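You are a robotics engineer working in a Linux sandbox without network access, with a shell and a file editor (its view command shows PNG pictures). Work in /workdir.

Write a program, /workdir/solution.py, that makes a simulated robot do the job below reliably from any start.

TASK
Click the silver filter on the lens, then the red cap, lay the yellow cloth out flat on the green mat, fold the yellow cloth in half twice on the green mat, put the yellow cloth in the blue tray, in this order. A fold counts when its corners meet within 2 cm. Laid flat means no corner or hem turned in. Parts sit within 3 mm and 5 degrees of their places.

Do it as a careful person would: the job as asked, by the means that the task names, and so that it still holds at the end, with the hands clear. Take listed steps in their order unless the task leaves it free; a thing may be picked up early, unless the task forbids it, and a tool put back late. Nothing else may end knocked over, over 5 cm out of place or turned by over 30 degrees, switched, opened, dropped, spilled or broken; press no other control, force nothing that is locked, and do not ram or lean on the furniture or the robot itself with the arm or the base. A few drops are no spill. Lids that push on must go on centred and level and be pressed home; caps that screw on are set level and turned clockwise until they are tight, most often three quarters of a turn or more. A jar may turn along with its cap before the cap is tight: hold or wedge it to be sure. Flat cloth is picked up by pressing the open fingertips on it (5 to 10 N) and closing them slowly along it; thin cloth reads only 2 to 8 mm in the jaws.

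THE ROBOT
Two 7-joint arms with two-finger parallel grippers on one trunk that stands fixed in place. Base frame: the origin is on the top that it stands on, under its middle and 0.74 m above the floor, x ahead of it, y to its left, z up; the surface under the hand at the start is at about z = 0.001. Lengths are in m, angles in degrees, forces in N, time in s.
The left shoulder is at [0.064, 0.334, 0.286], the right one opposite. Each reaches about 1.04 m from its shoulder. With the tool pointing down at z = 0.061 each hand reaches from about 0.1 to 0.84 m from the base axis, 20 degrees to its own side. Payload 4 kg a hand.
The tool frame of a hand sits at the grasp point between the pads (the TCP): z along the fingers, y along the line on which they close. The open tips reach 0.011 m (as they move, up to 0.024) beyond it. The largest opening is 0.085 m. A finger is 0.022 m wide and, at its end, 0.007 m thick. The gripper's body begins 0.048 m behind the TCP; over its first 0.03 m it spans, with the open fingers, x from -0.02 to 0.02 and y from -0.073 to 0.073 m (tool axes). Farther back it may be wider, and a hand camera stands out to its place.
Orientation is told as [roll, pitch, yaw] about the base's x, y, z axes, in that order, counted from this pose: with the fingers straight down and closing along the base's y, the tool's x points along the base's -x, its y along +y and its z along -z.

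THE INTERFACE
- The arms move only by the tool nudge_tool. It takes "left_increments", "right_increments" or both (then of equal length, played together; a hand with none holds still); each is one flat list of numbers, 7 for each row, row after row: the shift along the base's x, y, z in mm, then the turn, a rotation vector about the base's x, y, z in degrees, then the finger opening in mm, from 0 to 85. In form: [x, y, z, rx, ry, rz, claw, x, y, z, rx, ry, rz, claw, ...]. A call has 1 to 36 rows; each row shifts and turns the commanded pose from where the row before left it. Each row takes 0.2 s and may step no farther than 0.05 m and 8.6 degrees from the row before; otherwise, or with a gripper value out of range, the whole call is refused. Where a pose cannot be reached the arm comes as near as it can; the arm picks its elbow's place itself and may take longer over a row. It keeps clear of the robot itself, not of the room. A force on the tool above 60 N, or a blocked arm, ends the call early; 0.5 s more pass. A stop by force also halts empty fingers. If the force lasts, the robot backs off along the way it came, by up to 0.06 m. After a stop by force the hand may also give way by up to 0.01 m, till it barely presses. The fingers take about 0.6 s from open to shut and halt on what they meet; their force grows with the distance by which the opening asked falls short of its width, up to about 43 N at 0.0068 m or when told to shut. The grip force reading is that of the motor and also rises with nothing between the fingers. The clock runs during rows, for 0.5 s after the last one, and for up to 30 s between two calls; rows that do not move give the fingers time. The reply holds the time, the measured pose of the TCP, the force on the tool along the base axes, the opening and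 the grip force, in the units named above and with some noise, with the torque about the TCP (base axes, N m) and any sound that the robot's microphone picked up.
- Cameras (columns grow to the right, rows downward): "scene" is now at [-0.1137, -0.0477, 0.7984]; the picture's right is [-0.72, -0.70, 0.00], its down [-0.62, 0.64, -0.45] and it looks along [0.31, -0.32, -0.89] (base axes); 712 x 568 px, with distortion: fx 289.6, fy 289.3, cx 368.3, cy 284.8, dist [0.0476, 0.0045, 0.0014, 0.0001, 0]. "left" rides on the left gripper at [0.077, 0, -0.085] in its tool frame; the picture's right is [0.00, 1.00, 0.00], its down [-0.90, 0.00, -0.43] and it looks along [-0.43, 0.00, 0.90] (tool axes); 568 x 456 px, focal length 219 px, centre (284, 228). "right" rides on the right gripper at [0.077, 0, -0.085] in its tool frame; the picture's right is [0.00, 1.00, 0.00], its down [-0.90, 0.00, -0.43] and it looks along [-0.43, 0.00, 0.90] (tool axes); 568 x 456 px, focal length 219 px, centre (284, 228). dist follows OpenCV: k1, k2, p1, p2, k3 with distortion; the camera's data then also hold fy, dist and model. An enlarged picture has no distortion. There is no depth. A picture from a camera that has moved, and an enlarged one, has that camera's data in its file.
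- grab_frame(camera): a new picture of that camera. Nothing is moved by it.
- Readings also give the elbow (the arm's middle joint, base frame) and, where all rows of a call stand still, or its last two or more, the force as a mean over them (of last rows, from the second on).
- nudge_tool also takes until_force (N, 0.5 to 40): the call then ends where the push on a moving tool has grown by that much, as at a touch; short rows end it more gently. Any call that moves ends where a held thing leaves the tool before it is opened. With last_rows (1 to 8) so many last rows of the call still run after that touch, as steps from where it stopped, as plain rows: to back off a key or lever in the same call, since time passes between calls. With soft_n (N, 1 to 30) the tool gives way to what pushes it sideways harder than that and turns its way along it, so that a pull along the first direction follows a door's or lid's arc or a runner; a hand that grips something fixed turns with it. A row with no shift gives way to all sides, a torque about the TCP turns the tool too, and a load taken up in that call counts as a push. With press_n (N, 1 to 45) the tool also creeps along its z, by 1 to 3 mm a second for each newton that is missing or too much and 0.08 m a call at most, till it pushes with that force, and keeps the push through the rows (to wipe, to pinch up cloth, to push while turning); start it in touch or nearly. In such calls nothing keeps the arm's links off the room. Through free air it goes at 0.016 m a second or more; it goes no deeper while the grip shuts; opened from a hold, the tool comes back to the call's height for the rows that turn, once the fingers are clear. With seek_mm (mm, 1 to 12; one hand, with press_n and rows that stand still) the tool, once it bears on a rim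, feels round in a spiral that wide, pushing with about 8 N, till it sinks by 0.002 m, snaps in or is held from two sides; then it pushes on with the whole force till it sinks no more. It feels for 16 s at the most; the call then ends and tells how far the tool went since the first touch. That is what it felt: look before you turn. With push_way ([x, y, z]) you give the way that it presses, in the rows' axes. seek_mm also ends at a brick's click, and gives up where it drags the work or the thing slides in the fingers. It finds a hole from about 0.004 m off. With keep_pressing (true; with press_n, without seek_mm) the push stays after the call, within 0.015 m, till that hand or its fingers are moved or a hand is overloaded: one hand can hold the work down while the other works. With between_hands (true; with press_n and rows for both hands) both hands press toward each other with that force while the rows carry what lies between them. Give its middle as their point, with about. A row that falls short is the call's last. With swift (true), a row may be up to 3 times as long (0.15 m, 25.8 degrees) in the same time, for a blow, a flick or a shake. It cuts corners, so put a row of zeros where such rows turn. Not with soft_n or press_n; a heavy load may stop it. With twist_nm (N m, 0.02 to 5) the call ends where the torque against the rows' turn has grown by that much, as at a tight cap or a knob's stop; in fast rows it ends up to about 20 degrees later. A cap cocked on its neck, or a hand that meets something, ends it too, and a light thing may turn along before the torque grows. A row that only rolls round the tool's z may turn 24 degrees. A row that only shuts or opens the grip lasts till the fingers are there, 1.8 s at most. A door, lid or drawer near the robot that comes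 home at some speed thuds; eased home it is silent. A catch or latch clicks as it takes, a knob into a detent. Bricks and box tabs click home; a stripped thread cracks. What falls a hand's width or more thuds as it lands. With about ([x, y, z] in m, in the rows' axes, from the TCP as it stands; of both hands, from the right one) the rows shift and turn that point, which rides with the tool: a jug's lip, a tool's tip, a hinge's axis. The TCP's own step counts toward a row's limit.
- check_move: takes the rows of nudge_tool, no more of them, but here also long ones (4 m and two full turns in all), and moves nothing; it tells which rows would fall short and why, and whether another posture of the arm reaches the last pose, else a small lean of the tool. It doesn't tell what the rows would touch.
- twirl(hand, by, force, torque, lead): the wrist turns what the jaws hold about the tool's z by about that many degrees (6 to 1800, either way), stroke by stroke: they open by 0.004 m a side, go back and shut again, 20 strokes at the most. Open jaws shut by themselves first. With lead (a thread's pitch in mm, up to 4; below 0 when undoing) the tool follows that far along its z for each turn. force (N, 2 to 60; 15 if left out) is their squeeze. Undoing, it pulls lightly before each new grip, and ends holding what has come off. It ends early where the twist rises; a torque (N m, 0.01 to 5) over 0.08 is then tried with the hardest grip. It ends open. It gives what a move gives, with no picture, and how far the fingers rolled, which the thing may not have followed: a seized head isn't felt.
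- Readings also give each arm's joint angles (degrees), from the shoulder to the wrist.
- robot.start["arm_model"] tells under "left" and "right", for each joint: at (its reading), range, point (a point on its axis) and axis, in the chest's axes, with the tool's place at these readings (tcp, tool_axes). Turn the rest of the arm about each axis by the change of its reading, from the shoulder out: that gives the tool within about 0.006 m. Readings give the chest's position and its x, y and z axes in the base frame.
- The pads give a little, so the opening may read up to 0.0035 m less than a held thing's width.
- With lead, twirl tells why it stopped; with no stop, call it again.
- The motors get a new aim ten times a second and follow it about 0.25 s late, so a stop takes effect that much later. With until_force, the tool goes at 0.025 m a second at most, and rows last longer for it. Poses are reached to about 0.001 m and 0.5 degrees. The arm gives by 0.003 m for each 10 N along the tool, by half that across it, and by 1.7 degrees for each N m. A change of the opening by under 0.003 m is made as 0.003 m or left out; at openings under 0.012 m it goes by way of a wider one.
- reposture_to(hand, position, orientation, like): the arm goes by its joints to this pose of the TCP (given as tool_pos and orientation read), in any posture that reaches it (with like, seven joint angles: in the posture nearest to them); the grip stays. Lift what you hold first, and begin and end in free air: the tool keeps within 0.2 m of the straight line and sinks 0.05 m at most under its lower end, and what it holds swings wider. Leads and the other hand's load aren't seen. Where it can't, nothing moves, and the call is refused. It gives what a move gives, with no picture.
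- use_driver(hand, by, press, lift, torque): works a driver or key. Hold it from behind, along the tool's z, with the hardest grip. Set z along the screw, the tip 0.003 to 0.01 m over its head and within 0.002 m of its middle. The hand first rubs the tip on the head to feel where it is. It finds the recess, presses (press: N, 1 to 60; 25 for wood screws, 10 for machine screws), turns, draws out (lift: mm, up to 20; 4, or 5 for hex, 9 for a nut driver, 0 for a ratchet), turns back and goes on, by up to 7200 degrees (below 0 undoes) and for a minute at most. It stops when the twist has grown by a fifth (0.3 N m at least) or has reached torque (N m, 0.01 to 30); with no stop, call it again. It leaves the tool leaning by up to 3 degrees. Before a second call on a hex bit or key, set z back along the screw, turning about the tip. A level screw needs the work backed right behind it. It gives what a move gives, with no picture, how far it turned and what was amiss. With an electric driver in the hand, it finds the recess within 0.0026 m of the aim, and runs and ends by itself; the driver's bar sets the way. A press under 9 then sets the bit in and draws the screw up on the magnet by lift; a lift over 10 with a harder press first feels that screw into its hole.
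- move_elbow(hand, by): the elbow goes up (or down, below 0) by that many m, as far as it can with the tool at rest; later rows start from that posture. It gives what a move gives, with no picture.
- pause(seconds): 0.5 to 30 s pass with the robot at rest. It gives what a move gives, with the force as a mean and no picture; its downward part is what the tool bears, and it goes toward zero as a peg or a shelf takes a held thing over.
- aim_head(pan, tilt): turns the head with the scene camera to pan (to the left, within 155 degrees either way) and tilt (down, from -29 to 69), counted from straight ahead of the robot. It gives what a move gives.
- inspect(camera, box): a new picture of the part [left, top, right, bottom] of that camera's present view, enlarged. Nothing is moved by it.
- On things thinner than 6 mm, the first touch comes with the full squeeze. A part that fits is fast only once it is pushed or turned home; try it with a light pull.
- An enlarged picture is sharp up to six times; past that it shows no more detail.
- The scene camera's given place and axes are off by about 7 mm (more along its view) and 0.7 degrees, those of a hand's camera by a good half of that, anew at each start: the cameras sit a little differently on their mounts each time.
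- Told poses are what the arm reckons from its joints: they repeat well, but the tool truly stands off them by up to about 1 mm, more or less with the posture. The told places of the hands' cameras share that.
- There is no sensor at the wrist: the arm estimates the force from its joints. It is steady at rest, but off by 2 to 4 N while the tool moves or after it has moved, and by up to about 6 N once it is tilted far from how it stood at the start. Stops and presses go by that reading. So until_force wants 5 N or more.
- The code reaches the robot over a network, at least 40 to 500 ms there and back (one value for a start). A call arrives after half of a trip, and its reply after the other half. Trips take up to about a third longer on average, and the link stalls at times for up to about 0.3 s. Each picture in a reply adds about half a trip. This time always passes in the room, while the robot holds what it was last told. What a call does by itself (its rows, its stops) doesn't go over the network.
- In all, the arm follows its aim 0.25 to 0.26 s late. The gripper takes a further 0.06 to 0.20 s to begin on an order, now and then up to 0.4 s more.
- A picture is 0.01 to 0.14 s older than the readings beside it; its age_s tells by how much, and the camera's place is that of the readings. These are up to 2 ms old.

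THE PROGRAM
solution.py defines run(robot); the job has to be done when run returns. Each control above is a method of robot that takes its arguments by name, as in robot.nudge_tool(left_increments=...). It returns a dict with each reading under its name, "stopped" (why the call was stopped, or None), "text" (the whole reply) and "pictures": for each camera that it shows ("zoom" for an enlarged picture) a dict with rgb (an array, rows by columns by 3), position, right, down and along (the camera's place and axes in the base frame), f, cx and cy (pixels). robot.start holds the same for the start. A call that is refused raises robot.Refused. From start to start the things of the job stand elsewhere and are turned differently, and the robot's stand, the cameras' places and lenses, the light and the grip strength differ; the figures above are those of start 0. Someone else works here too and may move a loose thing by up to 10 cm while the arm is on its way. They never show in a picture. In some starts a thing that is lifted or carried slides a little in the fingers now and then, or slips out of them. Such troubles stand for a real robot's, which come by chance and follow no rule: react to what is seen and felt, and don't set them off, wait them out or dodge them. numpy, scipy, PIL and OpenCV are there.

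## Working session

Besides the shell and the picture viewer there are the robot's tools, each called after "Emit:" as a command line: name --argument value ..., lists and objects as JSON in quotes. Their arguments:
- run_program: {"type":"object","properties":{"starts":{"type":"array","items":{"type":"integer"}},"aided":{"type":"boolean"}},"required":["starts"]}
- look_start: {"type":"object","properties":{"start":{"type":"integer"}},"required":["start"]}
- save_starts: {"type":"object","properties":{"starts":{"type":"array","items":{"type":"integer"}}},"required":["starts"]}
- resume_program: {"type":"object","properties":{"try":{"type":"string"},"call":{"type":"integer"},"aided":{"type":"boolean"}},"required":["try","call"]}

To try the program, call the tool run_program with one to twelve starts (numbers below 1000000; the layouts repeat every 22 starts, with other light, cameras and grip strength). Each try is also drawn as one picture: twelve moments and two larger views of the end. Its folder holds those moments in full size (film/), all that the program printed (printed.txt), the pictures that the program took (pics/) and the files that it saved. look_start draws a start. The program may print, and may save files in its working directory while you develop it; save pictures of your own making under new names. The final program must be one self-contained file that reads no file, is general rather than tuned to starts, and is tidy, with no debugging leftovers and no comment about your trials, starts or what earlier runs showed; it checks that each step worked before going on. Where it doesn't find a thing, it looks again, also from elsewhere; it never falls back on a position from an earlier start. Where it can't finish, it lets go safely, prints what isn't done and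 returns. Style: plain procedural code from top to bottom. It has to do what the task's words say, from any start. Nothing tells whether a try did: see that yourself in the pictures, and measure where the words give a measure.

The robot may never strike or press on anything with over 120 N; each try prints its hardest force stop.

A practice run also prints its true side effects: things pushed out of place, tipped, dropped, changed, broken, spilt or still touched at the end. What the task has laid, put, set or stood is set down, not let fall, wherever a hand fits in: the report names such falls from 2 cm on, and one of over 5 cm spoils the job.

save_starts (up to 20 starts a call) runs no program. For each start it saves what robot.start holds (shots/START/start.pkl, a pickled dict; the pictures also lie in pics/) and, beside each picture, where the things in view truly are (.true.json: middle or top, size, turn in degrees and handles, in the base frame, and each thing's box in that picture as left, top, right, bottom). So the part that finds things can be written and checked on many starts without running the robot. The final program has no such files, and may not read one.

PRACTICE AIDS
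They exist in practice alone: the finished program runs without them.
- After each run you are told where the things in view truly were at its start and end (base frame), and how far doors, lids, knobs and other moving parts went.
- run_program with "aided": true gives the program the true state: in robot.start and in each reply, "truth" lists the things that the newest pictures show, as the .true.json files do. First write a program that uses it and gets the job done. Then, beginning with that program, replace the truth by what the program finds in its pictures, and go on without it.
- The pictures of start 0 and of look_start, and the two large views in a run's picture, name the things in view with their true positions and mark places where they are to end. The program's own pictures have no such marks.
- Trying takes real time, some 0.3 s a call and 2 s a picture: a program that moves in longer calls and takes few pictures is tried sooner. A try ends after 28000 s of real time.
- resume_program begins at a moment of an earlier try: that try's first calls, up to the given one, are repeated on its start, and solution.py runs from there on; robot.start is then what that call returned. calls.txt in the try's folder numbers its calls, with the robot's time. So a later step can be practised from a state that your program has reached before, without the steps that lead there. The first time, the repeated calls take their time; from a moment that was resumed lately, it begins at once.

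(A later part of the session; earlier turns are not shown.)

```bash
cd /workdir; cat src/e_cloth.py
```

```text
# ---------------------------------------------------------------- holding the cloth

LAYER = 0.85      # the cloth's thickness under the fingertips, in mm
NO_WAY = np.zeros(2)


def surroundings():
    """What the hands must not meet while they work on the mat and over the tray."""
    points = bench['clutter']
    points = points[(outside(bench['mat'], points[:, :2]) > 0.02) & (outside(bench['tray'], points[:, :2]) > 0.02)]
    stack = column([*bench['lens'], 0], [*bench['lens'], STACK_TOP['cap']], 0.025)
    behind_tray = bench['tray'][1] + np.sign(bench['tray'][1] - bench['mat'][1]) * (bench['tray'][4] / 2 + 0.03)
    wall = np.mgrid[-0.2:0.6:0.015, 0:1, 0:0.6:0.015].reshape(3, -1).T + [0, behind_tray, 0]
    return cKDTree(np.vstack([robot_surfaces(), points, stack, wall]))


def plan_pinches(spots, slack=0, later=()):
    """A cost and poses for pinching at each hand's spot, which is a place and the way into the cloth.

    The jaws close along that way, give or take `slack` degrees. `later` lists goals, as for `guide`, whose yaws
    count from these poses."""
    obstacles = surroundings()
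    options = {}
    for hand, (place, inward) in spots.items():
        found = []
        for off in np.arange(-slack, slack + 1, 10):
            for yaw in (heading(inward) + off + 90, heading(inward) + off - 90):
                poses = [wound(hand, [*place, 0.002, yaw, *(lean * unit(yaw))]) for lean in range(-36, 37, 3)]
                costs = [crowding(hand, [pose, at_height(pose, 0.1)], obstacles) + (length(pose[4:]) / 20) ** 2 for pose in poses]
                best, extra = np.argmin(costs), (off / 30) ** 2
                for goal in later:
                    wanted = {hand: np.array([*goal[hand][:3], poses[best][3] + goal[hand][3], 0, 0])}
                    there = eased(wanted, wanted, obstacles)[hand]
                    extra += crowding(hand, [there], obstacles) + (length(there - wanted[hand]) / 30) ** 2
                found += [(costs[i] + extra, poses[i]) for i in range(best % 2, len(poses), 2)]
        options[hand] = sorted(found, key=lambda option: option[0])[:20]
    choices = [dict(zip(spots, choice)) for choice in product(*options.values())]
    plans = [{hand: pose for hand, (_, pose) in choice.items()} for choice in choices]
    costs = [sum(cost for cost, _ in choice.values()) + 3 * np.sum(strains(plan, obstacles) ** 2) for choice, plan in zip(choices, plans)]
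    return min(costs), plans[np.argmin(costs)]


def bite(layers):
    """How far inside a hem the inner finger stands, in mm."""
    return 24 + 8 * layers


def hem_spot(outline, place, across, layers=1):
    """The spot for taking all layers of the hem at this place; `across` leads into the cloth."""
    offsets = outline - place
    under_fingers = (np.abs(offsets @ unit(heading(across) + 90)) < 0.012) & (np.abs(offsets @ across) < 0.04)
    return place + (min(offsets[under_fingers] @ across, default=0) + bite(layers) / 1000) * across, across


def jaw_way(pose, inward, width, layers=0):
    """Poses that shut the jaws step by step on the pose, the inner finger standing still on the cloth.

    The hand tilts so that the outer finger scrapes along the mat, under the lowest layer."""
    widths = [*np.linspace(width, 12, int(np.ceil((width - 12) / 7)) + 1), 0]
    tilts = np.degrees(np.arcsin(layers * LAYER / (np.maximum(widths, 12) + 7)))
    return [gripping(pose + [*(-inward * width / 2000), -tip_shortfall(width), 0, *(tilt * inward)], width)
            for width, tilt in zip(widths, tilts)]


def holds_cloth(hand, least=0.001):
    return opening[hand] == 0 and least < readings[hand + '_gripper_width'] < 0.025


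def apart(poses):
    """The poses, drawn away from each other if the hands would be close."""
    if len(poses) < 2:
        return poses
    between = (poses['left'] - poses['right'])[:2]
    extra = max(0.3 - length(between), 0) / 2 * direction(between)
    return {'right': shifted(poses['right'], -extra), 'left': shifted(poses['left'], extra)}


def hover(poses):
    """Brings the hands over their poses, and makes sure that the cloth still lies as it did."""
    for hand in HANDS:
        if hand not in poses or hand == 'left' and len(poses) == 2:
            park(hand)
    high = apart({hand: backed_off(pose, 0.17) for hand, pose in poses.items()})
    for hand, pose in eased(high, high, surroundings()).items():
        rise(hand)
        swing(hand, pose)
    move({hand: [gripping(backed_off(pose, 0.07), 48)] for hand, pose in poses.items()})
    if cloth_has_moved():
        raise Trouble('the cloth has been moved')


def pinch(poses, inwards, width, layers=1):
    """Presses the open fingertips on the cloth and closes them along it; a hand that misses tries again, harder."""
    hover(poses)
    hands = list(poses)
    for attempt in range(3):
        ways = {hand: jaw_way(shifted(poses[hand], z=0.002 + 0.001 * layers), inwards[hand], width, layers) for hand in hands}
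        move({hand: [way[0] + [0, 0, z, 0, 0, 0, 0] for z in (0.03, 0.012, 0.006, 0)] for hand, way in ways.items()})
        move({hand: way[:1] * 3 + way + way[-1:] for hand, way in ways.items()},
             press_n=8 + layers + 2 * attempt, push_way=[0, 0, -1])
        hands = [hand for hand in hands if not holds_cloth(hand, 0.0018)]
        if not hands:
            return
        let_go({hand: inwards[hand] for hand in hands}, width, 0.02, press_n=4, push_way=[0, 0, -1])
    raise Trouble('the fingers did not catch the cloth')


def let_go(inwards, width=46, lift=0.08, **options):
    ways = {hand: jaw_way(where(hand), inward, width)[::-1] for hand, inward in inwards.items()}
    move({hand: way[:1] * 3 + way + way[-1:] for hand, way in ways.items()}, **options)
    guide([{hand: shifted(where(hand), z=lift)[:4] for hand in inwards}], 0.04)


def guide(goals, step=0.016, **options):
    """Takes the hands through the goals: for each hand its fingertips' place, its yaw and, if given, its opening."""
    obstacles = surroundings()
    poses = {hand: where(hand) for hand in goals[0]}
    last, ways = dict(poses), {hand: [] for hand in poses}
    for goal in goals:
        ends = {hand: np.array([*goal[hand][:4], 0, 0], float) for hand in goal}
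        count = int(max(length((ends[hand] - last[hand])[:3]) for hand in goal) / 0.06) + 1
        for part in np.arange(1, count + 1) / count:
            wanted = {hand: (last[hand] + part * (ends[hand] - last[hand])) * [1, 1, 1, 1, 0, 0] for hand in goal}
            poses = eased(wanted, poses, obstacles)
            for hand in ways:
                ways[hand].append(np.append(poses[hand], goal[hand][4:]))
        last = ends
    return move(ways, step, **options)


def carry(goals, step=0.016, **options):
    if not (guide(goals, step, **options) or options) or not all(holds_cloth(hand) for hand in goals[0]):
        raise Trouble('the cloth has slipped from the fingers')


def abreast(middle, z, half, yaws, *width):
    """A goal for both hands, the left one `half` from the middle and the right one opposite."""
    return {hand: [*(middle + sign * half), z, yaws[hand], *width] for hand, sign in zip(HANDS, (-1, 1))}


def held_line():
    """The middle between the hands, the way from there to the left one, and their yaws."""
    right, left = (where(hand) for hand in HANDS)
    return (right[:2] + left[:2]) / 2, (left[:2] - right[:2]) / 2, {'right': right[3], 'left': left[3]}


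def clear_hands():
    """Both hands rise, and the left one draws back toward its side."""
    poses = {hand: at_height(where(hand), max(where(hand)[2], 0.18)) for hand in HANDS}
    aside = {'right': poses['right'], 'left': shifted(poses['left'], (0, np.clip(0.1 - poses['left'][1], 0, 0.15)))}
    guide([{hand: pose[:4] for hand, pose in goal.items()} for goal in (poses, aside)], 0.04)


def put_cloth_down():
    """After a mishap: the hands set down what they still hold, from high up on a slant, so that it does not heap."""
    holding = [hand for hand in HANDS if holds_cloth(hand)]
    if holding and where(holding[0])[2] > 0.09:
        middle, half, yaws = held_line()
        across = unit(heading(half) + 90)
        to_centre = np.array([bench['far'] - SIDE / 2, bench['lane']]) - middle
        guide([abreast(middle + (across @ to_centre + np.copysign(0.12, across @ to_centre)) * across, 0.04, half, yaws)])
    if holding:
        move({hand: [at_height(where(hand), 0.015)] for hand in holding}, 0.02, until_force=10)
    move({hand: [gripping(where(hand), max(opening[hand], 40))] for hand in HANDS})
    clear_hands()


# ---------------------------------------------------------------- laying the cloth flat

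NEAREST = 0.074      # how near to the camera mast the cloth can hang


def choose_workplace():
    """Where the cloth is to lie: its far hem, and its middle along y, straight ahead of what stands on the mat."""
    mat = bench['mat']
    lane = min((0.0, FOOT['right'][1], FOOT['left'][1]), key=lambda y: abs(y - mat[1]))
    edge = mat[0] + mat[3] / 2
    room = (mat[4] - SIDE) / 2 - 0.03
    away = np.sign(mat[1] - bench['lens'][1])
    lane = away * max(away * lane, away * bench['lens'][1] + SIDE / 2 + 0.08)
    bench.update(lane=np.clip(lane, mat[1] - room, mat[1] + room), far=np.clip(NEAREST + SIDE, edge - 0.02, edge - 0.005))


def tip_pairs(outline):
    """Pairs of tips for the right and the left hand, those first that look most like the ends of one hem.

    With each comes the turn that sets it across, and whether it is the clean far hem of a cloth that lies well open."""
    pairs = []
    for right, left in permutations(tips_of(outline), 2):
        across = left[0] - right[0]
        turn = wrapped(90 - heading(across))
        if length(across) > 0.16 and abs(turn) < 100:
            far = area_of(outline) > 0.55 and abs(turn) < 45 and unit(-turn) @ (right[0] - outline.mean(axis=0)) > 0.06
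            clean = far and 0.315 < length(across) < 0.365 and all(
                tip[3] and abs(wrapped(heading(tip[1]) + turn - way)) < 22 for tip, way in ((right, 135), (left, 225)))
            cost = (((length(across) - 0.34) / 0.035) ** 2 + (turn / 70) ** 2 - 6 * far - 3 * clean
                    + sum((max(tip[2] - 90, 0) / 15) ** 2 for tip in (right, left)))
            pairs.append((cost, {'right': right, 'left': left}, turn, clean))
    return [pair[1:] for pair in sorted(pairs, key=lambda pair: pair[0])]


def lay_along(track, turns, taut):
    """Stretches the held cloth, to this width at most, and takes it through the track's x and z."""
    middle, half, yaws = held_line()
    carry([abreast(middle, 0.08, half, yaws)])
    if length(half) < taut / 2:
        carry([abreast(middle, 0.08, direction(half) * taut / 2, yaws)], 0.003, until_force=7)
    half = np.array([0, length(held_line()[1]) - 0.002])
    yaws = {hand: yaws[hand] + turns[hand] for hand in HANDS}
    carry([abreast(np.array([x, bench['lane']]), z, half, yaws) for x, z in track])


def track_goals(track, turns, width):
    return [abreast(np.array([x, bench['lane']]), z, np.array([0, width / 2]), turns) for x, z in (track[1], track[-1])]


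def draw_open(tips, turn):
    """Lifts the cloth by two tips till it hangs free and lays it toward the robot; tells whether they were in reach.

    The way down is shallow at first, so that the mat combs the two free corners out to the far side."""
    far, turns = bench['far'], dict.fromkeys(HANDS, turn)
    track = [(0.3, 0.2), (far + 0.015, 0.34), (far + 0.015, 0.29), (far - 0.075, 0.247), (far - 0.218, 0.17),
             (max(far - 0.315, 0.125), 0.015)]
    spots = {}
    for hand, (tip, inward, *_) in tips.items():
        for depth in (0.045, 0.07, 0.095):
            spots[hand] = tip + depth * inward, inward
            if plan_pinches({hand: spots[hand]}, 40)[0] < 4:
                break
    cost, poses = plan_pinches(spots, 40, track_goals(track, turns, 0.27))
    if cost < 20:
        pinch(poses, dict.fromkeys(HANDS, NO_WAY), 48)
        lay_along(track, turns, 0.288)
        let_go(dict.fromkeys(HANDS, NO_WAY), 48, press_n=4, push_way=[0, 0, -1])
    return cost < 20


def lay_out(outline, tips):
    """Lifts the cloth by its far hem and lays it flat, away from the robot; tells whether the hem was in reach."""
    near, far = max(bench['far'] - SIDE, NEAREST), bench['far'] - 0.025
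    track = [(0.3, 0.3), (near, 0.36), (near, 0.335), (far - 0.02, 0.04), (far, 0.012), (far, 0.005)]
    inset, spots = 0.028, {}
    for hand, bend in zip(HANDS, (45, -45)):
        tip, way = tips[hand][0], heading(tips[hand][1])
        spots[hand] = hem_spot(outline, tip + inset * unit(way - bend), unit(way + bend))
    turns = {hand: wrapped(180 - heading(inward)) for hand, (_, inward) in spots.items()}
    cost, poses = plan_pinches(spots, 0, track_goals(track, turns, SIDE - 2 * inset))
    if cost < 20:
        pinch(poses, {hand: inward for hand, (_, inward) in spots.items()}, bite(1) + 8)
        lay_along(track, turns, SIDE - 2 * inset)
        let_go(dict.fromkeys(HANDS, unit(180)))
    return cost < 20


def open_further(outline, laid_out):
    """Lays the cloth out if it is ready for that and was not just laid out, else draws it open; tells which."""
    for tips, turn, clean in tip_pairs(outline)[:6]:
        if clean and not laid_out and lay_out(outline, tips):
            return True
        if draw_open(tips, turn):
            return False
    raise Trouble("the cloth's corners are out of reach")


# ---------------------------------------------------------------- folding

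def iron(corner, way, along, layers):
    """Flattens the curled hem at a corner: one finger pins the cloth, the other strokes outward as the jaws open."""
    plans = [plan_pinches({hand: (corner - 0.02 * way, way)}) for hand in HANDS]
    (hand, pose), = min(plans, key=lambda plan: plan[0])[1].items()
    pose = at_height(pose, MAT_Z + layers * LAYER / 1000)
    park(other(hand))
    rise(hand, 0.1)
    swing(hand, backed_off(pose, 0.1))
    for inset in (0.042, 0.012):
        stroke = jaw_way(shifted(placed(pose, corner + inset * along - 0.065 * way), z=0.003), -way, 85, -8)[-2::-1]
        move({hand: [stroke[0] + [0, 0, z, 0, 0, 0, 0] for z in (0.04, 0.012, 0.004)]}, 0.03)
        move({hand: stroke[:1] * 3 + stroke + stroke[-1:]}, press_n=7, push_way=[0, 0, -1])
        pat = placed(pose, corner + inset * along - 0.016 * way)
        move({hand: [shifted(where(hand), z=0.03)] + [gripping(shifted(pat, z=z), 6) for z in (0.035, 0.035, 0.035, 0.012, 0, 0, 0.035)]}, 0.012)


def fold(outline, times):
    """The first fold goes toward the robot, the second toward the tray."""
    corners = quadrangle(outline)
    order = (1, 2, 0, 3) if times == 1 else (3, 2, 0, 1) if bench['tray'][1] < bench['lane'] else (1, 0, 2, 3)
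    held, ends = (dict(zip(HANDS, corners[list(pair)])) for pair in (order[:2], order[2:]))
    way = direction(sum(ends.values()) - sum(held.values()))
    along = {hand: direction(held[other(hand)] - held[hand]) for hand in HANDS}
    insets = {hand: 0.025 if times == 2 and held[hand][0] > corners[:, 0].mean() else 0.045 for hand in HANDS}
    spots = {hand: hem_spot(outline, held[hand] + insets[hand] * along[hand], way, times) for hand in HANDS}
    cost, poses = plan_pinches(spots, 0, [{hand: [*(spots[hand][0] + 0.15 * way), 0.012, 0] for hand in HANDS}])
    if cost > 40:
        raise Trouble("the cloth's corners are out of reach")
    pinch(poses, dict.fromkeys(HANDS, way), bite(times) + 8, times)

    def targets(expected, within):
        return {hand: see_corner(hand, expected[hand], way - along[hand], within) for hand in HANDS}

    def between(ends):
        return sum(ends[hand] + insets[hand] * along[hand] for hand in HANDS) / 2

    # Lifted straight up, the cloth draws its other end along, into easy reach.
    middle, half, yaws = held_line()
    back = 0.025 if times == 2 else np.clip(bench['far'] + 0.014 - middle[0], 0, 0.15)
    carry([abreast(middle - back * way, 0.23 + 0.005 * times, half, yaws)], 0.02)
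    ends = targets({hand: held[hand] + (0.205 - back) * way for hand in HANDS}, 0.06)
    carry([abreast(between(ends) - 0.175 * way, 0.13, half, yaws)], 0.02)
    ends = targets(ends, 0.04)
    half = direction(ends['left'] - ends['right']) * length(half)
    way = direction(way - (way @ direction(half)) * direction(half))
    landing = between(ends) - (0.021 + 0.007 * times) * way
    if times == 1:      # The lower layer is left to peep out where the next fold is taken up, or the fingers would miss it.
        landing += [0, 0.008 * np.sign(bench['tray'][1] - bench['lane'])]

    def stroke(steps):
        return [abreast(landing + ahead / 1000 * way, MAT_Z + 0.002 * times + z / 1000, half, yaws, *width) for ahead, z, *width in steps]

    carry(stroke([(-100, 107), (0, 7)]))
    # The rear finger tips the standing hem over.
    guide(stroke([(4, 7, 12), (14, 14, 24), (26, 28, 30), (30, 50, 30)]), 0.009)
    clear_hands()
    for hand, sign in zip(HANDS, (1, -1)):
        iron(ends[hand], way, sign * direction(half), 2 * times)


# ---------------------------------------------------------------- into the tray

def drag_track(start, pointing, tray, hand):
    """Goals that draw the folded cloth by a corner along a diagonal of the tray; the hand turns as the cloth does."""
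    toward = np.sign(tray[1] - start[1])
    sideways = -1 if tray[0] + 0.18 < bench['far'] else 1
    diagonal = unit(heading([sideways, toward]) + tray[2])
    end = tray[:2] + 0.098 * diagonal
    entry = end - (0.32 if sideways < 0 else 0.22) * diagonal
    corners = [start, (start + entry) / 2 * [0, 1] + [max(start[0], entry[0]), 0], entry, end]
    goals, turn, tail = [], 0.0, start - 0.155 * pointing
    for place in np.vstack([np.linspace(a, b, int(length(b - a) / 0.04) + 2)[1:] for a, b in zip(corners, corners[1:])]):
        turn += wrapped(heading(place - tail) - heading(pointing))
        pointing = direction(place - tail)
        tail = place - 0.155 * pointing
        goals.append({hand: [*place, min(0.055, 0.02 + length(place - start) / 5, 0.012 + length(place - end) * 0.6), turn]})
    return goals


def lies_in_tray():
    tray, pic = see_tray()
    outline = cloth_outline([pic], tray[:2], TRAY_RIM_Z)
    return outline is not None and outside(tray, outline).max() < 0.002


def into_tray(outline):
    """Squeezes the tip where the four corners meet and draws the cloth over the rim, so that its layers stay on each other."""
    tray = see_tray()[0]
    hand = 'right' if tray[1] < bench['lane'] else 'left'
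    corners = quadrangle(outline)
    tip, *beside = corners[[0, 1, 3]] if hand == 'right' else corners[[3, 2, 0]]
    inward = direction(sum(direction(corner - tip) for corner in beside))
    place = tip + 0.024 * inward
    goals = drag_track(place, -inward, tray, hand)
    cost, poses = plan_pinches({hand: (place, unit(heading(inward) + 90))}, 0, goals[2::4] + goals[-1:])
    if cost > 40:
        raise Trouble('the cloth or the tray is out of reach')
    pinch(poses, {hand: NO_WAY}, 85)
    yaw = where(hand)[3]
    carry([{hand: [*goal[hand][:3], yaw + goal[hand][3]]} for goal in goals], 0.02)
    # The fingers let go, and pat the tip's ridge flat.
    x, y, _, yaw = where(hand)[:4]
    steps = [(3, 0), (3, 12), (3, 30), (50, 30), (50, 6), (50, 6), (50, 6), (5, 6), (60, 6)]
    guide([{hand: [x, y, TRAY_FLOOR_Z + z / 1000, yaw, width]} for z, width in steps], 0.009)
```

```bash
cd /workdir; cat src/b_camera.py src/d_cloth_vision.py src/f_main.py
```

```text
# ---------------------------------------------------------------- cameras

MAT_Z = 0.002
mounts = {name: np.zeros(6) for name in ('scene',) + HANDS}


def picture(name, aim=None, zoom=1.0):
    """A new picture of a camera, enlarged round the point `aim` if one is given."""
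    if aim is None:
        return dict(robot.grab_frame(camera=name)['pictures'][name], name=name)
    pose = where(name)
    axes = tool_axes(pose)
    x, y, z = axes.T @ (np.asarray(aim) - pose[:3]) + [-0.077, 0, 0.085 + TCP_TO_TIP]
    size = np.array([568, 456])
    middle = size / 2 + 219 * np.array([y, -0.9 * x - 0.43 * z]) / max(0.9 * z - 0.43 * x, 0.01)
    corner = np.clip(middle - size / zoom / 2, 0, size - size / zoom)
    box = [int(v) for v in (*corner, *(corner + size / zoom))]
    return dict(robot.inspect(camera=name, box=box)['pictures']['zoom'], name=name)


def camera_pose(pic, mount=None):
    """Place and axes of the camera, corrected for how it really sits on its mount."""
    mount = mounts[pic['name']] if mount is None else mount
    axes = np.column_stack([pic['right'], pic['down'], pic['along']])
    return pic['position'] + axes @ mount[:3], axes @ Rotation.from_rotvec(mount[3:]).as_matrix()


def radial_stretch(pic, flat):
    k1, k2 = pic.get('dist', (0, 0))[:2]
    r2 = np.sum(flat ** 2, axis=-1, keepdims=True)
    return 1 + k1 * r2 + k2 * r2 ** 2


def to_pixels(pic, points):
    place, axes = camera_pose(pic)
    seen = (np.asarray(points) - place) @ axes
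    flat = np.clip(seen[..., :2] / np.maximum(seen[..., 2:], 1e-3), -3, 3)
    return flat * radial_stretch(pic, flat) * pic['f'] + [pic['cx'], pic['cy']] - 0.5


def to_plane(pic, pixels, z, mount=None):
    """Where the rays of these pixels meet the level plane at height z."""
    bent = (np.asarray(pixels) + 0.5 - [pic['cx'], pic['cy']]) / pic['f']
    flat = bent
    for _ in range(5 if 'dist' in pic else 0):
        flat = bent / radial_stretch(pic, flat)
    place, axes = camera_pose(pic, mount)
    rays = flat @ axes[:, :2].T + axes[:, 2]
    return place[:2] + rays[..., :2] * (z - place[2]) / np.minimum(rays[..., 2:], -1e-3)


def sample(pic, points, image=None):
    """Colours (or another image's values) at a grid of points; black where the picture ends."""
    pixels = to_pixels(pic, points).astype(np.float32)
    return cv2.remap(pic['rgb'] if image is None else image, pixels[..., 0], pixels[..., 1], cv2.INTER_LINEAR)


def in_view(pic, points):
    """Whether the points lie in the picture, clear of the camera's own open gripper."""
    pixels = to_pixels(pic, points)
    inside = np.all((pixels > 1) & (pixels < np.array(pic['rgb'].shape[1::-1]) - 2), axis=-1)
    sideways, downward = np.moveaxis((pixels - [pic['cx'], pic['cy']]) / pic['f'], -1, 0)
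    return inside & ((pic['name'] == 'scene') | (downward < np.where(np.abs(sideways) < 0.34, 0.66, 0.15)))


def grid(middle, half, cell, z):
    """Points of a level square; a cell's [column, row] counts along [x, y]."""
    steps = np.arange(-round(half / cell), round(half / cell) + 1) * cell
    x, y = np.meshgrid(middle[0] + steps, middle[1] + steps)
    return np.dstack([x, y, np.full_like(x, z)])


def channels(rgb):
    return [channel.astype(np.float32) + 1 for channel in np.moveaxis(rgb, -1, 0)]


def is_green(rgb):
    r, g, b = channels(rgb)
    return (g > 1.12 * r) & (g > 1.04 * b) & (g > 35)


def is_yellow(rgb):
    r, g, b = channels(rgb)
    glaring = (g > 215) & (r > 0.88 * g) & (g - b > 0.8 * (r - b)) & (b < 0.82 * g)
    return glaring | (2 * g - r - b > 0.2 * g) & (r > 0.93 * g) & (b < 0.66 * g) & (g > 25)


def is_blue(rgb):
    r, g, b = channels(rgb)
    return (b > 1.45 * r) & (b > 1.15 * g) & (b > 35)


def is_red(rgb):
    r, g, b = channels(rgb)
    return (r > 1.6 * g) & (g < 1.28 * b) & (r > 90)


def is_wood(rgb):
    r, g, b = channels(rgb)
    return (r > 1.1 * g) & (r < 1.6 * g) & (g > 1.12 * b) & (2 * g - r - b < 0.18 * g) & (r > 70)


def is_bare(rgb):
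    return is_wood(rgb) | is_green(rgb) | is_yellow(rgb)


def cleaned(mask, size):
    return cv2.morphologyEx(mask.astype(np.uint8), cv2.MORPH_OPEN, np.ones((size, size), np.uint8))


def largest_part(mask):
    count, labels, stats, _ = cv2.connectedComponentsWithStats(mask)
    return (labels == 1 + np.argmax(stats[1:, cv2.CC_STAT_AREA])).astype(np.uint8) if count > 1 else mask


# ---------------------------------------------------------------- mat, tray and the cameras' mounts

def rectangle_around(points):
    """The smallest rectangle round the points: [x, y, turn within 45 degrees, length along x, along y]."""
    (x, y), (a, b), turn = cv2.minAreaRect(np.float32(points))
    quarters = round(turn / 90)
    return np.array([x, y, turn - 90 * quarters, *((b, a) if quarters % 2 else (a, b))])


def outside(rectangle, points):
    """How far the points lie outside the rectangle; negative inside."""
    offset = np.asarray(points) - rectangle[:2]
    along = np.abs(offset @ unit(rectangle[2])) - rectangle[3] / 2
    across = np.abs(offset @ unit(rectangle[2] + 90)) - rectangle[4] / 2
    return np.maximum(along, across)


def rough_mat(pics):
    points = grid((0.25, 0), 1.0, 0.004, MAT_Z)
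    views = [sample(pic, points) for pic in pics]
    green = cleaned(np.any([is_green(view) for view in views], axis=0), 7)
    yellow = cleaned(np.any([is_yellow(view) for view in views], axis=0), 7)
    green &= largest_part(cv2.dilate(green | yellow, np.ones((9, 9), np.uint8)))
    return rectangle_around(points[green > 0][:, :2]) if green.sum() > 4000 else None


def mat_edge_pixels(pic):
    """Pixels, to a fraction, at which the green of the mat meets the wood."""
    rgb = cv2.GaussianBlur(pic['rgb'], (0, 0), 0.8)
    r, g, b = channels(rgb)
    greenness = g - r
    green, wood = cleaned(is_green(rgb), 3) > 0, cleaned(is_wood(rgb), 3) > 0
    found = []
    for step in ((0, 1), (0, -1), (1, 0), (-1, 0)):
        def ahead(image, count):
            return np.roll(image, (-count * step[0], -count * step[1]), axis=(0, 1))
        level = (ahead(greenness, -3) + ahead(greenness, 4)) / 2
        here, there = greenness - level, ahead(greenness, 1) - level
        edge = ahead(green, -3) & ahead(wood, 4) & (here >= 0) & (there < 0)
        rows, columns = np.nonzero(edge[5:-5, 5:-5])
        part = (here / np.maximum(here - there, 1e-3))[rows + 5, columns + 5]
        found.append(np.column_stack([columns + 5 + step[1] * part, rows + 5 + step[0] * part]))
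    return np.vstack(found)[::3]


def calibrate(pics, mat):
    """Finds the mounts, and the mat, for which all pictures agree on the mat's edges."""
    edges = [mat_edge_pixels(pic) for pic in pics]
    spread = np.concatenate([[0.007] * 3 + [0.012] * 3] + [[0.004] * 3 + [0.007] * 3] * 2)

    def misses(values, pic, pixels):
        mount = values[5:].reshape(3, 6)[list(mounts).index(pic['name'])]
        return outside(values[:5], to_plane(pic, pixels, MAT_Z, mount))

    values = np.concatenate([mat, *mounts.values()])
    for gate in (0.04, 0.012, 0.003):
        kept = [(pic, edge[np.abs(misses(values, pic, edge)) < gate]) for pic, edge in zip(pics, edges)]

        def errors(values):
            edge_errors = [misses(values, pic, edge) * (0.3 if 'dist' in pic else 1) for pic, edge in kept]
            return np.concatenate(edge_errors + [0.001 * values[5:] / spread])
        scale = np.concatenate([[0.005, 0.005, 1, 0.005, 0.005], spread])
        values = least_squares(errors, values, loss='soft_l1', f_scale=gate / 4, x_scale=scale, max_nfev=15).x
    mounts.update(zip(mounts, values[5:].reshape(3, 6)))
    return values[:5]


# ---------------------------------------------------------------- seeing the cloth and the tray

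SIDE = 0.35
CELL = 0.001
TRAY_FLOOR_Z, TRAY_RIM_Z = 0.004, 0.028


def top_view(pics, middle, half, z):
    """A map of the level z, each cell from the picture that looks down on it most steeply."""
    points = grid(middle, half, CELL, z)
    slants = [np.where(in_view(pic, points), np.linalg.norm(points[..., :2] - pic['position'][:2], axis=2), np.inf)
              for pic in pics]
    views = np.array([sample(pic, points) for pic in pics])
    view = np.take_along_axis(views, np.argmin(slants, axis=0)[None, ..., None], axis=0)[0]
    return points, view * np.isfinite(np.min(slants, axis=0))[..., None]


def cloth_outline(pics, middle, z=0.004):
    """Points along the edge of the cloth, a millimetre apart and anticlockwise, or None."""
    points, view = top_view(pics, middle, 0.55, z)
    on_wood = np.minimum(*(outside(bench[name], points[..., :2]) for name in ('mat', 'tray'))) > 0
    glare = on_wood & (view[..., 2] > 0.62 * view[..., 1])
    mask = cv2.morphologyEx(cleaned(is_yellow(view) & ~glare, 3), cv2.MORPH_CLOSE, np.ones((5, 5), np.uint8))
    contours = cv2.findContours(mask, cv2.RETR_EXTERNAL, cv2.CHAIN_APPROX_NONE)[0]
    contour = max(contours, key=cv2.contourArea, default=None)
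    if contour is None or cv2.contourArea(contour) * CELL ** 2 < 0.004:
        return None
    edge = points[contour[::-1, 0, 1], contour[::-1, 0, 0], :2]
    run = np.concatenate([[0], np.cumsum(np.linalg.norm(np.diff(edge, axis=0), axis=1))])
    return np.column_stack([np.interp(np.arange(0, run[-1], 0.001), run, values) for values in edge.T])


def area_of(outline):
    """As a share of the whole cloth."""
    return cv2.contourArea(np.float32(outline)) / SIDE ** 2


def bends(outline, reach):
    """At each point of the outline: the heading into the cloth and the angle, between points `reach` mm to each side."""
    ahead, behind = (np.degrees(np.arctan2(*(np.roll(outline, shift, axis=0) - outline).T[::-1])) for shift in (-reach, reach))
    angles = (behind - ahead) % 360
    return ahead + angles / 2, angles


def tips_of(outline):
    """The outline's pointed places, each with the way into the cloth, its angle and whether it is a clean corner."""
    (ways, angles), (wide_ways, wide_angles) = bends(outline, 30), bends(outline, 75)
    sharpest = np.min([np.roll(angles, shift) for shift in range(-20, 21)], axis=0)
    clean = (np.abs(angles - 92) < 22) & (np.abs(wide_angles - 92) < 20) & (np.abs(wrapped(ways - wide_ways)) < 12)
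    return [(outline[i], unit(wide_ways[i] if clean[i] else ways[i]), angles[i], clean[i])
            for i in np.nonzero((angles == sharpest) & (angles < 140))[0]]


def corner_of(outline, outward):
    return outline[np.argmax(outline @ outward)]


def quadrangle(outline):
    """The four corners of a cloth that lies square: near right, far right, far left, near left."""
    turn = rectangle_around(outline)[2]
    return np.array([corner_of(outline, unit(turn + angle)) for angle in (225, 315, 45, 135)])


def look_down(x, y):
    """A picture of the bench round this place, taken from the side of the robot's middle."""
    side = 1 if y < 0.15 else -1
    y += 0.12 * side
    hand = 'left' if y > 0 else 'right'
    park(other(hand))
    return overhead(hand, (x, y), 180 - 90 * side)


def see_cloth():
    lane = bench['lane']
    bench['scene'] = picture('scene')
    pics = [look_down(0.3, lane + y) for y in (0.05, -0.18)]
    outline = cloth_outline(pics, (0.3, lane))
    if outline is None or outline[:, 1].max() > lane + 0.22:
        pics.append(look_down(0.3, lane + 0.26))
    if outline is None or outline[:, 1].min() < lane - 0.3:
        pics.append(look_down(0.3, lane - 0.4))
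    outline = cloth_outline(pics, (0.3, lane)) if len(pics) > 2 else outline
    if outline is None:
        raise Trouble('the cloth is not in view')
    return outline


def cloth_has_moved():
    """Whether, since the last look at the cloth, it has both left some of the mat and covered some."""
    before, now = bench['scene']['rgb'], picture('scene')['rgb']
    return min(cleaned(is_yellow(a) & is_green(b) & ~is_yellow(b), 3).sum() for a, b in ((before, now), (now, before))) > 45


def see_corner(hand, near, outward, within):
    """The cloth's corner that points this way, as the hand's camera sees it from where it is."""
    outline = cloth_outline([picture(hand, [*near, 0], 1.5)], near)
    if outline is not None:
        gaps = np.linalg.norm(outline - near, axis=1)
        if gaps.min() < within:
            corner = corner_of(outline[gaps < within + 0.02], outward)
            if length(corner - near) < within:
                return corner
    raise Trouble('the cloth is not where it should be')


def is_whole(outline, corner):
    """Whether this corner of a cloth that lies square is pointed, with nothing missing along its two hems."""
    turn = rectangle_around(outline)[2]
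    gaps = np.linalg.norm(outline - corner, axis=1)
    nearby = outline[gaps < 0.05] - corner
    missing = sum(min((nearby @ unit(turn + angle + side)).max() for side in (0, 180)) for angle in (0, 90))
    return missing < 0.024 and bends(outline, 14)[1][gaps < 0.012].min() < 127


def lies_flat(outline, least):
    corners = quadrangle(outline)
    sides = np.linalg.norm(corners - np.roll(corners, 1, axis=0), axis=1)
    return (area_of(outline) > least and sides.min() > SIDE - 0.026 and outside(bench['mat'], outline).max() < 0.006
            and all(is_whole(outline, corner) for corner in corners))


def lies_folded(outline, times):
    """Whether the outline is that of the cloth in two or four even layers."""
    corners = quadrangle(outline)
    sides = np.linalg.norm(corners - np.roll(corners, -1, axis=0), axis=1)
    wanted = np.tile([SIDE / 2, SIDE / times], 2)
    return np.abs(sides - wanted).max() < 0.018 and abs(area_of(outline) * 2 ** times - 1.02) < 0.1


def tray_in(pics, near, within):
    """The rectangle of the tray's rim, or None."""
    points = grid(near, within, 0.002, TRAY_RIM_Z)
    blue = largest_part(cleaned(np.any([is_blue(sample(pic, points)) for pic in pics], axis=0), 3))
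    tray = rectangle_around(points[blue > 0][:, :2]) if blue.sum() > 1500 else None
    return tray if tray is not None and 0.2 < tray[3:].min() and tray[3:].max() < 0.32 else None


def find_tray():
    """Where the tray stands, roughly; it is sought beside the mat too."""
    mat = bench['mat']
    tray = tray_in(bench['pics'], mat[:2], 0.75)
    for side in (-1, 1):
        if tray is None:
            tray = tray_in([look_down(0.28, mat[1] + side * 0.4)], mat[:2], 0.75)
    if tray is None:
        raise Trouble('the blue tray is not in view')
    return tray


def see_tray():
    """The tray, from right above it, and that picture."""
    for _ in range(3):
        near = bench['tray'][:2]
        pic = look_down(max(near[0], 0.24), near[1])
        tray = tray_in([pic], near, 0.3)
        bench['tray'] = find_tray() if tray is None else tray
        if tray is not None and length(tray[:2] - near) < 0.04:
            return tray, pic
    raise Trouble('the blue tray is not in view')


# ---------------------------------------------------------------- the job

def fit_part(name):
    shunned = []
    for tries_left in reversed(range(7)):
        try:
            return click_on(name, shunned)
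        except (Trouble, robot.Refused):
            if not tries_left:
                raise
            for hand in HANDS:
                rise(hand)
            survey()


def put_cloth_away(left_to_do):
    """Looks at the cloth and does what comes next, till it lies folded in the tray."""
    bench['tray'] = find_tray()
    choose_workplace()
    folds, laid_out = 0, False       # what the cloth should have had done to it by now
    for round_ in range(18):
        try:
            outline = see_cloth()
            if folds == 2 and lies_folded(outline, 2):
                left_to_do[:] = STEPS[4:]
                into_tray(outline)
                if lies_in_tray():
                    return
            elif folds and lies_folded(outline, 1):
                folds = 2
                fold(outline, 2)
            elif lies_flat(outline, 0.975 - 0.004 * round_):
                left_to_do[:], folds, laid_out = STEPS[3:], 1, False
                fold(outline, 1)
            else:
                left_to_do[:], folds = STEPS[2:], 0
                laid_out = open_further(outline, laid_out)
        except (Trouble, robot.Refused):
            laid_out = False
            put_cloth_down()
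    raise Trouble('too many tries with the cloth')


STEPS = ['click the filter on the lens', 'click the cap on', 'lay the cloth flat', 'fold the cloth twice',
         'put the cloth in the tray']


def run(the_robot):
    global robot
    robot = the_robot
    note(robot.start)
    opening.update(dict.fromkeys(HANDS, 85))
    left_to_do = list(STEPS)
    try:
        survey()
        for name in ('filter', 'cap'):
            fit_part(name)
            left_to_do.pop(0)
        put_cloth_away(left_to_do)
    except (Trouble, robot.Refused) as trouble:
        print(f'Stopped, as {trouble}. Not done: {"; ".join(left_to_do)}.')
    for hand in HANDS:
        rise(hand)
```

```bash
cd /workdir; cat src/c_parts.py
```

```text
# ---------------------------------------------------------------- finding the lens, the filter and the cap

SIZE = {'lens': (0.023, 0.066), 'filter': (0.025, 0.022), 'cap': (0.025, 0.014)}      # radius, height
RIMS = {      # radius, depth under the top, and the arc that shows well, counted from the side away from the camera
    'lens': [(0.0212, 0, -90, 90)],
    'filter': [(0.0185, 0, -180, 180), (0.0213, 0, -70, 70)],
    'cap': [(0.025, 0, -104, 104), (0.025, 0.014, 112, 248)]}


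def likeness(name, pic, places, top):
    """From 0 to 1: how well this picture shows the part at each of the places, with its top at this height."""
    radius, height = SIZE[name]
    around = np.array([unit(angle) for angle in range(0, 360, 30)])
    far = (places - pic['position'][:2]) @ around.T > 0

    def ring(size, z):
        points = np.dstack([places[:, None] + size * around, np.broadcast_to(z, far.shape)])
        return sample(pic, points)
    outline = np.where(far, top, 0.0)
    outer, inner = ring(radius + 0.009, outline), ring(radius - 0.008, np.where(far, top, top - height))
    light = np.median(outer.sum(axis=2), axis=1)[:, None]
    if name == 'cap':
        score = is_red(inner).mean(axis=1) * (1 - is_red(outer).mean(axis=1))
    elif name == 'lens':
        glass = ring(0.011, top).astype(float)
        tint = np.minimum(0.5 + (glass[..., 2] > 1.1 * glass[..., 0]).mean(axis=1), 1)
        score = (inner.sum(axis=2) < 0.5 * light).mean(axis=1) * tint * is_bare(outer).mean(axis=1)
    else:
        glass, rim = ring(0.011, top).astype(float), ring(radius - 0.003, top).astype(float)
        silver = (rim[..., 2] > 0.62 * rim[..., 0]) & (rim.sum(axis=2) > 0.85 * light) & ~is_green(rim)
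        score = (glass.sum(axis=2) < 0.7 * light).mean(axis=1) * silver.mean(axis=1) * is_bare(outer).mean(axis=1)
    return score * in_view(pic, np.column_stack([places, np.full(len(places), top)]))


def find_part(name, pics, near=(0.2, -0.1), within=0.6, top=None):
    """The place where the pictures show the part, or None."""
    top = SIZE[name][1] if top is None else top
    points = grid(near, within, 0.0025, top)
    blobs = 0
    for pic in pics:
        view = sample(pic, points)
        odd = np.float32(is_red(view) if name == 'cap' else ~is_bare(view) | (view.sum(axis=2) < 260))
        blobs += (cv2.blur(odd, (11, 11)) > 0.6) & (cv2.blur(odd, (41, 41)) < 0.65) & in_view(pic, points)
    places = points[blobs >= min(2, len(pics))][:32000, :2]
    if len(places) == 0:
        return None
    score = np.sort([likeness(name, pic, places, top) for pic in pics], axis=0)[-3:].mean(axis=0)
    best = (score > 0.9 * score.max()) & (np.linalg.norm(places - places[np.argmax(score)], axis=1) < 0.015)
    return places[best].mean(axis=0) if score.max() > 0.55 else None


def rim_centre(name, pic, near):
    """The exact middle of a part's top, near this point, or None; the rim's size tells how far away it is."""
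    cell, half = 0.00025, 0.04
    view = cv2.GaussianBlur(np.sqrt(sample(pic, grid(near, half, cell, near[2])).astype(np.float32)), (0, 0), 1.6)
    slopes = np.gradient(view, axis=(1, 0))
    camera = camera_pose(pic)[0]
    away = near - camera
    rim = np.array([[*unit(heading(away) + angle), radius, depth]
                    for radius, depth, first, last in RIMS[name] for angle in np.arange(first + 2, last, 4)])
    outward = rim[:, :2]
    marks = (away[:2] + rim[:, 2:3] * outward) * away[2] / (away[2] - rim[:, 3:]) - away[:2]

    best = np.array([0.0, 0.0, 1.0])      # shift along x and y, and scale
    for steps, step in (((16, 16, 4), (6e-4, 6e-4, 0.02)), ((4, 4, 5), (2e-4, 2e-4, 0.005)), ((3, 3, 4), (6e-5, 6e-5, 0.0012))):
        tries = best + np.mgrid[[slice(-n, n + 1) for n in steps]].reshape(3, -1).T * step
        cells = np.float32((tries[:, None, :2] + tries[:, None, 2:] * marks + half) / cell)
        across = sum(cv2.remap(slope, cells, None, cv2.INTER_CUBIC) * part[:, None] for slope, part in zip(slopes, outward.T))
        edges = np.linalg.norm(across, axis=2)
        pick = np.argmax(np.sqrt(edges).mean(axis=1))
        best = tries[pick]
    if np.mean(edges[pick] > 0.15) < 0.75:
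        return None
    return camera + (near + [best[0], best[1], 0] - camera) / best[2]


# ---------------------------------------------------------------- keeping clear

HAND_BALLS = np.array([      # x, y, z from the fingertips in the tool's axes, and radius
    [0, 0.04, -0.018, 0.012], [0, -0.04, -0.018, 0.012], [0, 0.046, -0.048, 0.014], [0, -0.046, -0.048, 0.014],
    [0, 0.052, -0.09, 0.02], [0, -0.052, -0.09, 0.02], [0, 0, -0.105, 0.036], [0, 0, -0.15, 0.042],
    [0, 0, -0.2, 0.046], [0, 0, -0.26, 0.046], [0, 0, -0.33, 0.048],
    [0.078, 0, -0.125, 0.028], [0.045, 0, -0.2, 0.045], [-0.034, 0, -0.128, 0.028]])


def column(bottom, top, radius):
    around = radius * np.array([[*unit(angle), 0] for angle in range(0, 360, 15)])
    return np.vstack([middle + around for middle in np.linspace(bottom, top, int(length(np.subtract(top, bottom)) / 0.01) + 1)])


def robot_surfaces():
    """Points on the camera mast and on the arms' feet."""
    plate = np.mgrid[-0.11:0.075:20j, -0.026:0.026:6j, 0.087:0.107:3j].reshape(3, -1).T
    feet = [column([*foot, 0], [*foot, 0.33], 0.048) for foot in FOOT.values()]
    return np.vstack([column([0, 0, 0], [0, 0, 0.045], 0.052), column([0, 0, 0.05], [0, 0, 0.08], 0.04), plate,
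                      column([0, 0, 0.11], [-0.1, 0, 0.75], 0.022), *feet])


def clutter(pics):
    """Points that may be filled by things on the bench: no picture sees the bare bench through them."""
    ground = grid((0.25, 0), 1.0, 0.01, 0)
    filled, found = ground[..., 0] > 0.02, []
    for z in np.arange(0.015, 0.14, 0.02):
        points = ground + z * UP
        filled &= ~np.any([is_bare(sample(pic, points)) & in_view(pic, points) for pic in pics], axis=0)
        found.append(points[filled])
    return np.vstack(found)


def strains(poses, obstacles):
    """For the hands' poses: numbers that grow as joints near their limits, and arms near obstacles or each other."""
    balls, found = [], []
    for hand, pose in poses.items():
        shoulder, elbow, wrist, excess = arm_points(hand, pose)
        outer = np.vstack([np.column_stack([pose[:3] + HAND_BALLS[:, :3] @ tool_axes(pose).T, HAND_BALLS[:, 3]]),
                           np.linspace([*wrist, 0.046], [*elbow, 0.05], 6)])
        gaps = obstacles.query(outer[:, :3], distance_upper_bound=0.1)[0] - outer[:, 3]
        found += [excess, np.maximum(1 - gaps / 0.03, 0) ** 1.5]
        balls.append(np.vstack([outer, np.linspace([*elbow, 0.05], [*shoulder, 0.05], 7)[1:]]))
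    if len(balls) == 2:
        a, b = balls
        gaps = np.linalg.norm(a[:, None, :3] - b[:, :3], axis=2) - a[:, 3:] - b[:, 3]
        found.append(np.maximum(1 - gaps.min(axis=1) / 0.045, 0) ** 1.5)
    return np.concatenate(found)


def crowding(hand, poses, obstacles):
    return sum(np.sum(strains({hand: pose}, obstacles) ** 2) for pose in poses)


def eased(wanted, before, obstacles):
    """The wanted poses, leant and turned no more than the joints and the room ask, and close to the poses before."""
    def with_change(change):
        return {hand: wanted[hand] + [0, 0, 0, *part] for hand, part in zip(wanted, change.reshape(-1, 3))}

    start = np.concatenate([[0, *(before[hand] - wanted[hand])[4:]] for hand in wanted])

    def errors(step):
        return np.concatenate([(start + step) / 25, step / 40, strains(with_change(start + step), obstacles)])
    return with_change(start + least_squares(errors, 0 * start, x_scale=10, xtol=1e-3, ftol=1e-3, max_nfev=30).x)


# ---------------------------------------------------------------- looking round

bench = {}      # the last look round: its pictures, the mat and the clutter; later also the lens
PARKED = {'right': np.array([0.36, -0.45, 0.3, 180, 0, 0]), 'left': np.array([0.33, 0.28, 0.33, 90, 0, 0])}


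def set_opening(hand, width):
    move({hand: [gripping(where(hand), width)]})


def rise(hand, z=0.18):
    """Straight up, if the hand is lower than z."""
    pose = where(hand)
    if pose[2] < z - 0.005:
        move({hand: [at_height(pose, z)]})


def park(hand):
    rise(hand)
    if length(where(hand)[:3] - PARKED[hand][:3]) > 0.02:
        swing(hand, PARKED[hand])


def overhead(hand, place, yaw, z=0.3):
    """A picture of the open hand's camera, looking almost straight down on this place."""
    rise(hand)
    if opening[hand] < 85:
        set_opening(hand, 85)
    swing(hand, wound(hand, [*place, z, yaw, *(-20 * unit(yaw))]))
    return picture(hand)


def survey():
    """Looks over the whole bench with all three cameras."""
    park('left')
    pics = [overhead('right', (0.3, y), yaw) for y, yaw in ((-0.1, 90), (-0.42, 90), (-0.42, 270), (-0.12, 270))]
    park('right')
    pics.append(picture('scene'))
    pics += [overhead('left', (0.3, y), yaw, 0.27) for y, yaw in ((-0.18, 90), (-0.18, 180), (-0.03, 250))]
    park('left')
    mat = rough_mat(pics)
    if mat is None:
        raise Trouble('the green mat is not in view')
    bench.update(mat=calibrate(pics, mat), clutter=clutter(pics), pics=pics)


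# ---------------------------------------------------------------- clicking the parts on

STACK_TOP = {'lens': 0.066, 'filter': 0.078, 'cap': 0.082}      # height of the lens with the parts on it
BELOW = {'filter': 'lens', 'cap': 'filter'}
JAWS = 68


def backed_off(pose, back, aside=0.0):
    """The pose drawn back along the fingers and, by `aside`, away from the camera's side."""
    axes = tool_axes(pose)
    return pose - [*(back * axes[:, 2] + aside * axes[:, 0]), 0, 0, 0]


def placed(pose, place):
    return np.array([*place[:2], *pose[2:]])


def plan_carry(part, lens, shunned):
    """The hand, and its poses at the part and on the lens, that keep best clear; both lean alike, so the part stays level.

    `part` and `lens` are the fingertips' places; `shunned` lists yaws at which the hand did not get down to the part."""
    cap = find_part('cap', bench['pics'])
    points = np.vstack([bench['clutter'], column([*lens[:2], 0], lens + 0.01 * UP, 0.025)]
                       + ([] if cap is None else [column([*cap, 0], [*cap, SIZE['cap'][1]], 0.025)]))

    def obstacles(place):
        return cKDTree(np.vstack([robot_surfaces(), points[np.linalg.norm(points[:, :2] - place[:2], axis=1) > 0.04]]))

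    def options(hand, place, lean, aside, tree):
        tip = place + 0.011 * abs(np.sin(np.radians(lean))) * UP
        poses = [wound(hand, [*tip, yaw, *(lean * unit(yaw))]) for yaw in range(0, 360, 15)]
        costs = [crowding(hand, [pose, backed_off(pose, 0.08, aside), at_height(pose, 0.18)], tree) for pose in poses]
        return [(cost, pose) for cost, pose in zip(costs, poses) if cost < 4]

    at_part, at_lens = obstacles(part), obstacles(lens)
    plans = []
    for hand in HANDS:
        for lean in range(-20, 21, 4):
            puts = options(hand, lens, lean, 0.03, at_lens)
            for pick_cost, pick in options(hand, part, lean, 0.0, at_part):
                pick_cost += 3 * sum(abs(unit(pick[3]) @ unit(yaw)) > 0.85 for yaw in shunned)
                for put_cost, put in puts:
                    twist = abs(put[3] - azimuth(hand, put) - pick[3] + azimuth(hand, pick))
                    cost = pick_cost + put_cost + (lean / 20) ** 2 + (twist / 150) ** 2 + 0.15 * (hand == 'left')
                    plans.append((cost, hand, pick, put))
    plans = sorted(plans, key=lambda plan: plan[0])[:60]
    on_the_way = [cost + crowding(hand, np.linspace(at_height(pick, 0.14), at_height(put, 0.14), 6)[1:-1], at_lens)
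                  for cost, hand, pick, put in plans]
    if min(on_the_way, default=np.inf) > 8:
        raise Trouble('the part is out of reach')
    return plans[np.argmin(on_the_way)][1:]


def press_down(hand, force, rows):
    """Presses straight down for a while; tells whether something snapped in."""
    play({hand: [[0, 0, 0, 0, 0, 0, opening[hand]]] * rows}, press_n=force, push_way=[0, 0, -1])
    return 'snap' in readings['text']


def look_at(name, hand, near):
    return rim_centre(name, picture(hand, near, 3), np.array(near))


def holds_part(hand):
    return 0.042 < readings[hand + '_gripper_width'] < 0.056


def lower_gently(hand, pose):
    move({hand: [shifted(pose, z=0.03)]})
    move({hand: [pose]}, step=0.005, until_force=10)


def locate_parts(name):
    """The middles of the tops of this part and of the one that it goes on, from the last look round."""
    below, pics = BELOW[name], bench['pics']
    lens = bench['lens'] if 'lens' in bench else find_part(below, pics, top=STACK_TOP[below])
    part = find_part(name, pics)
    if part is not None and lens is not None:
        return np.append(part, SIZE[name][1] + MAT_Z * (outside(bench['mat'], part) < 0)), np.append(lens, STACK_TOP[below])
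    part = find_part(name, pics, top=STACK_TOP[name] + 0.003)
    if part is None:
        raise Trouble(f'the {name} or the lens is not in view')
    return np.append(part, STACK_TOP[name] + 0.003), np.append(part, STACK_TOP[below])


def click_on(name, shunned):
    height = SIZE[name][1] - 0.001
    part, lens = locate_parts(name)
    bench.pop('lens', None)
    hand, pick, put = plan_carry(part - height * UP, np.append(lens[:2], STACK_TOP[name] - height), shunned)
    park(other(hand))
    rise(hand)
    swing(hand, at_height(pick, 0.18))

    move({hand: [gripping(backed_off(pick, 0.08), JAWS)]})
    part = look_at(name, hand, part)
    if part is None:
        raise Trouble(f'the {name} is no longer where it was')
    pick = placed(pick, part)
    lower_gently(hand, pick)
    set_opening(hand, 0)
    grip_to_top = part[2] - where(hand)[2]
    if not holds_part(hand):
        if where(hand)[2] > pick[2] + 0.006:
            shunned.append(pick[3])
        set_opening(hand, JAWS)
        raise Trouble(f'the fingers missed the {name}')

    over = backed_off(put, 0.08, 0.03)
    move({hand: [at_height(pick, 0.14), at_height(over, 0.14), over]}, step=0.025)
    held = look_at(name, hand, where(hand)[:3] + grip_to_top * UP) if holds_part(hand) else None
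    lens = look_at(BELOW[name], hand, lens)
    if held is None or lens is None:
        if holds_part(hand):
            move({hand: [at_height(over, 0.14), at_height(pick, 0.14)]}, step=0.025)
            lower_gently(hand, shifted(pick, z=-0.001))
        set_opening(hand, JAWS)
        raise Trouble(f'the {name} has slipped or the lens has moved')
    put = shifted(where(hand), (lens - held)[:2], lens[2] - held[2] + SIZE[name][1])
    move({hand: [shifted(put, z=0.025), shifted(put, z=0.004)]}, step=0.015)
    snapped = press_down(hand, 24, 10)
    set_opening(hand, JAWS)

    put = placed(at_height(put, STACK_TOP[name]), lens)
    for presses in range(5):
        move({hand: [backed_off(put, 0.07)]})
        top = look_at(name, hand, put[:3])
        if top is None or length((top - lens)[:2]) > 0.0035:
            raise Trouble(f'the {name} is not centred on the lens')
        if snapped:
            bench['lens'] = top[:2]
            return
        if presses == 4:
            raise Trouble(f'the {name} has not clicked home')
        low_corner = 0.008 * np.clip(put[4:] @ unit(put[3]) / 3, -1, 1) * unit(put[3])
        move({hand: [gripping(shifted(placed(put, top), low_corner, z), 36) for z in (0.04, 0.012)]})
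        snapped = press_down(hand, 32, 12) or abs(where(hand)[2] - STACK_TOP[name]) < 0.003
        move({hand: [gripping(shifted(put, z=0.02), 36), gripping(shifted(put, z=0.03), JAWS)]})
```

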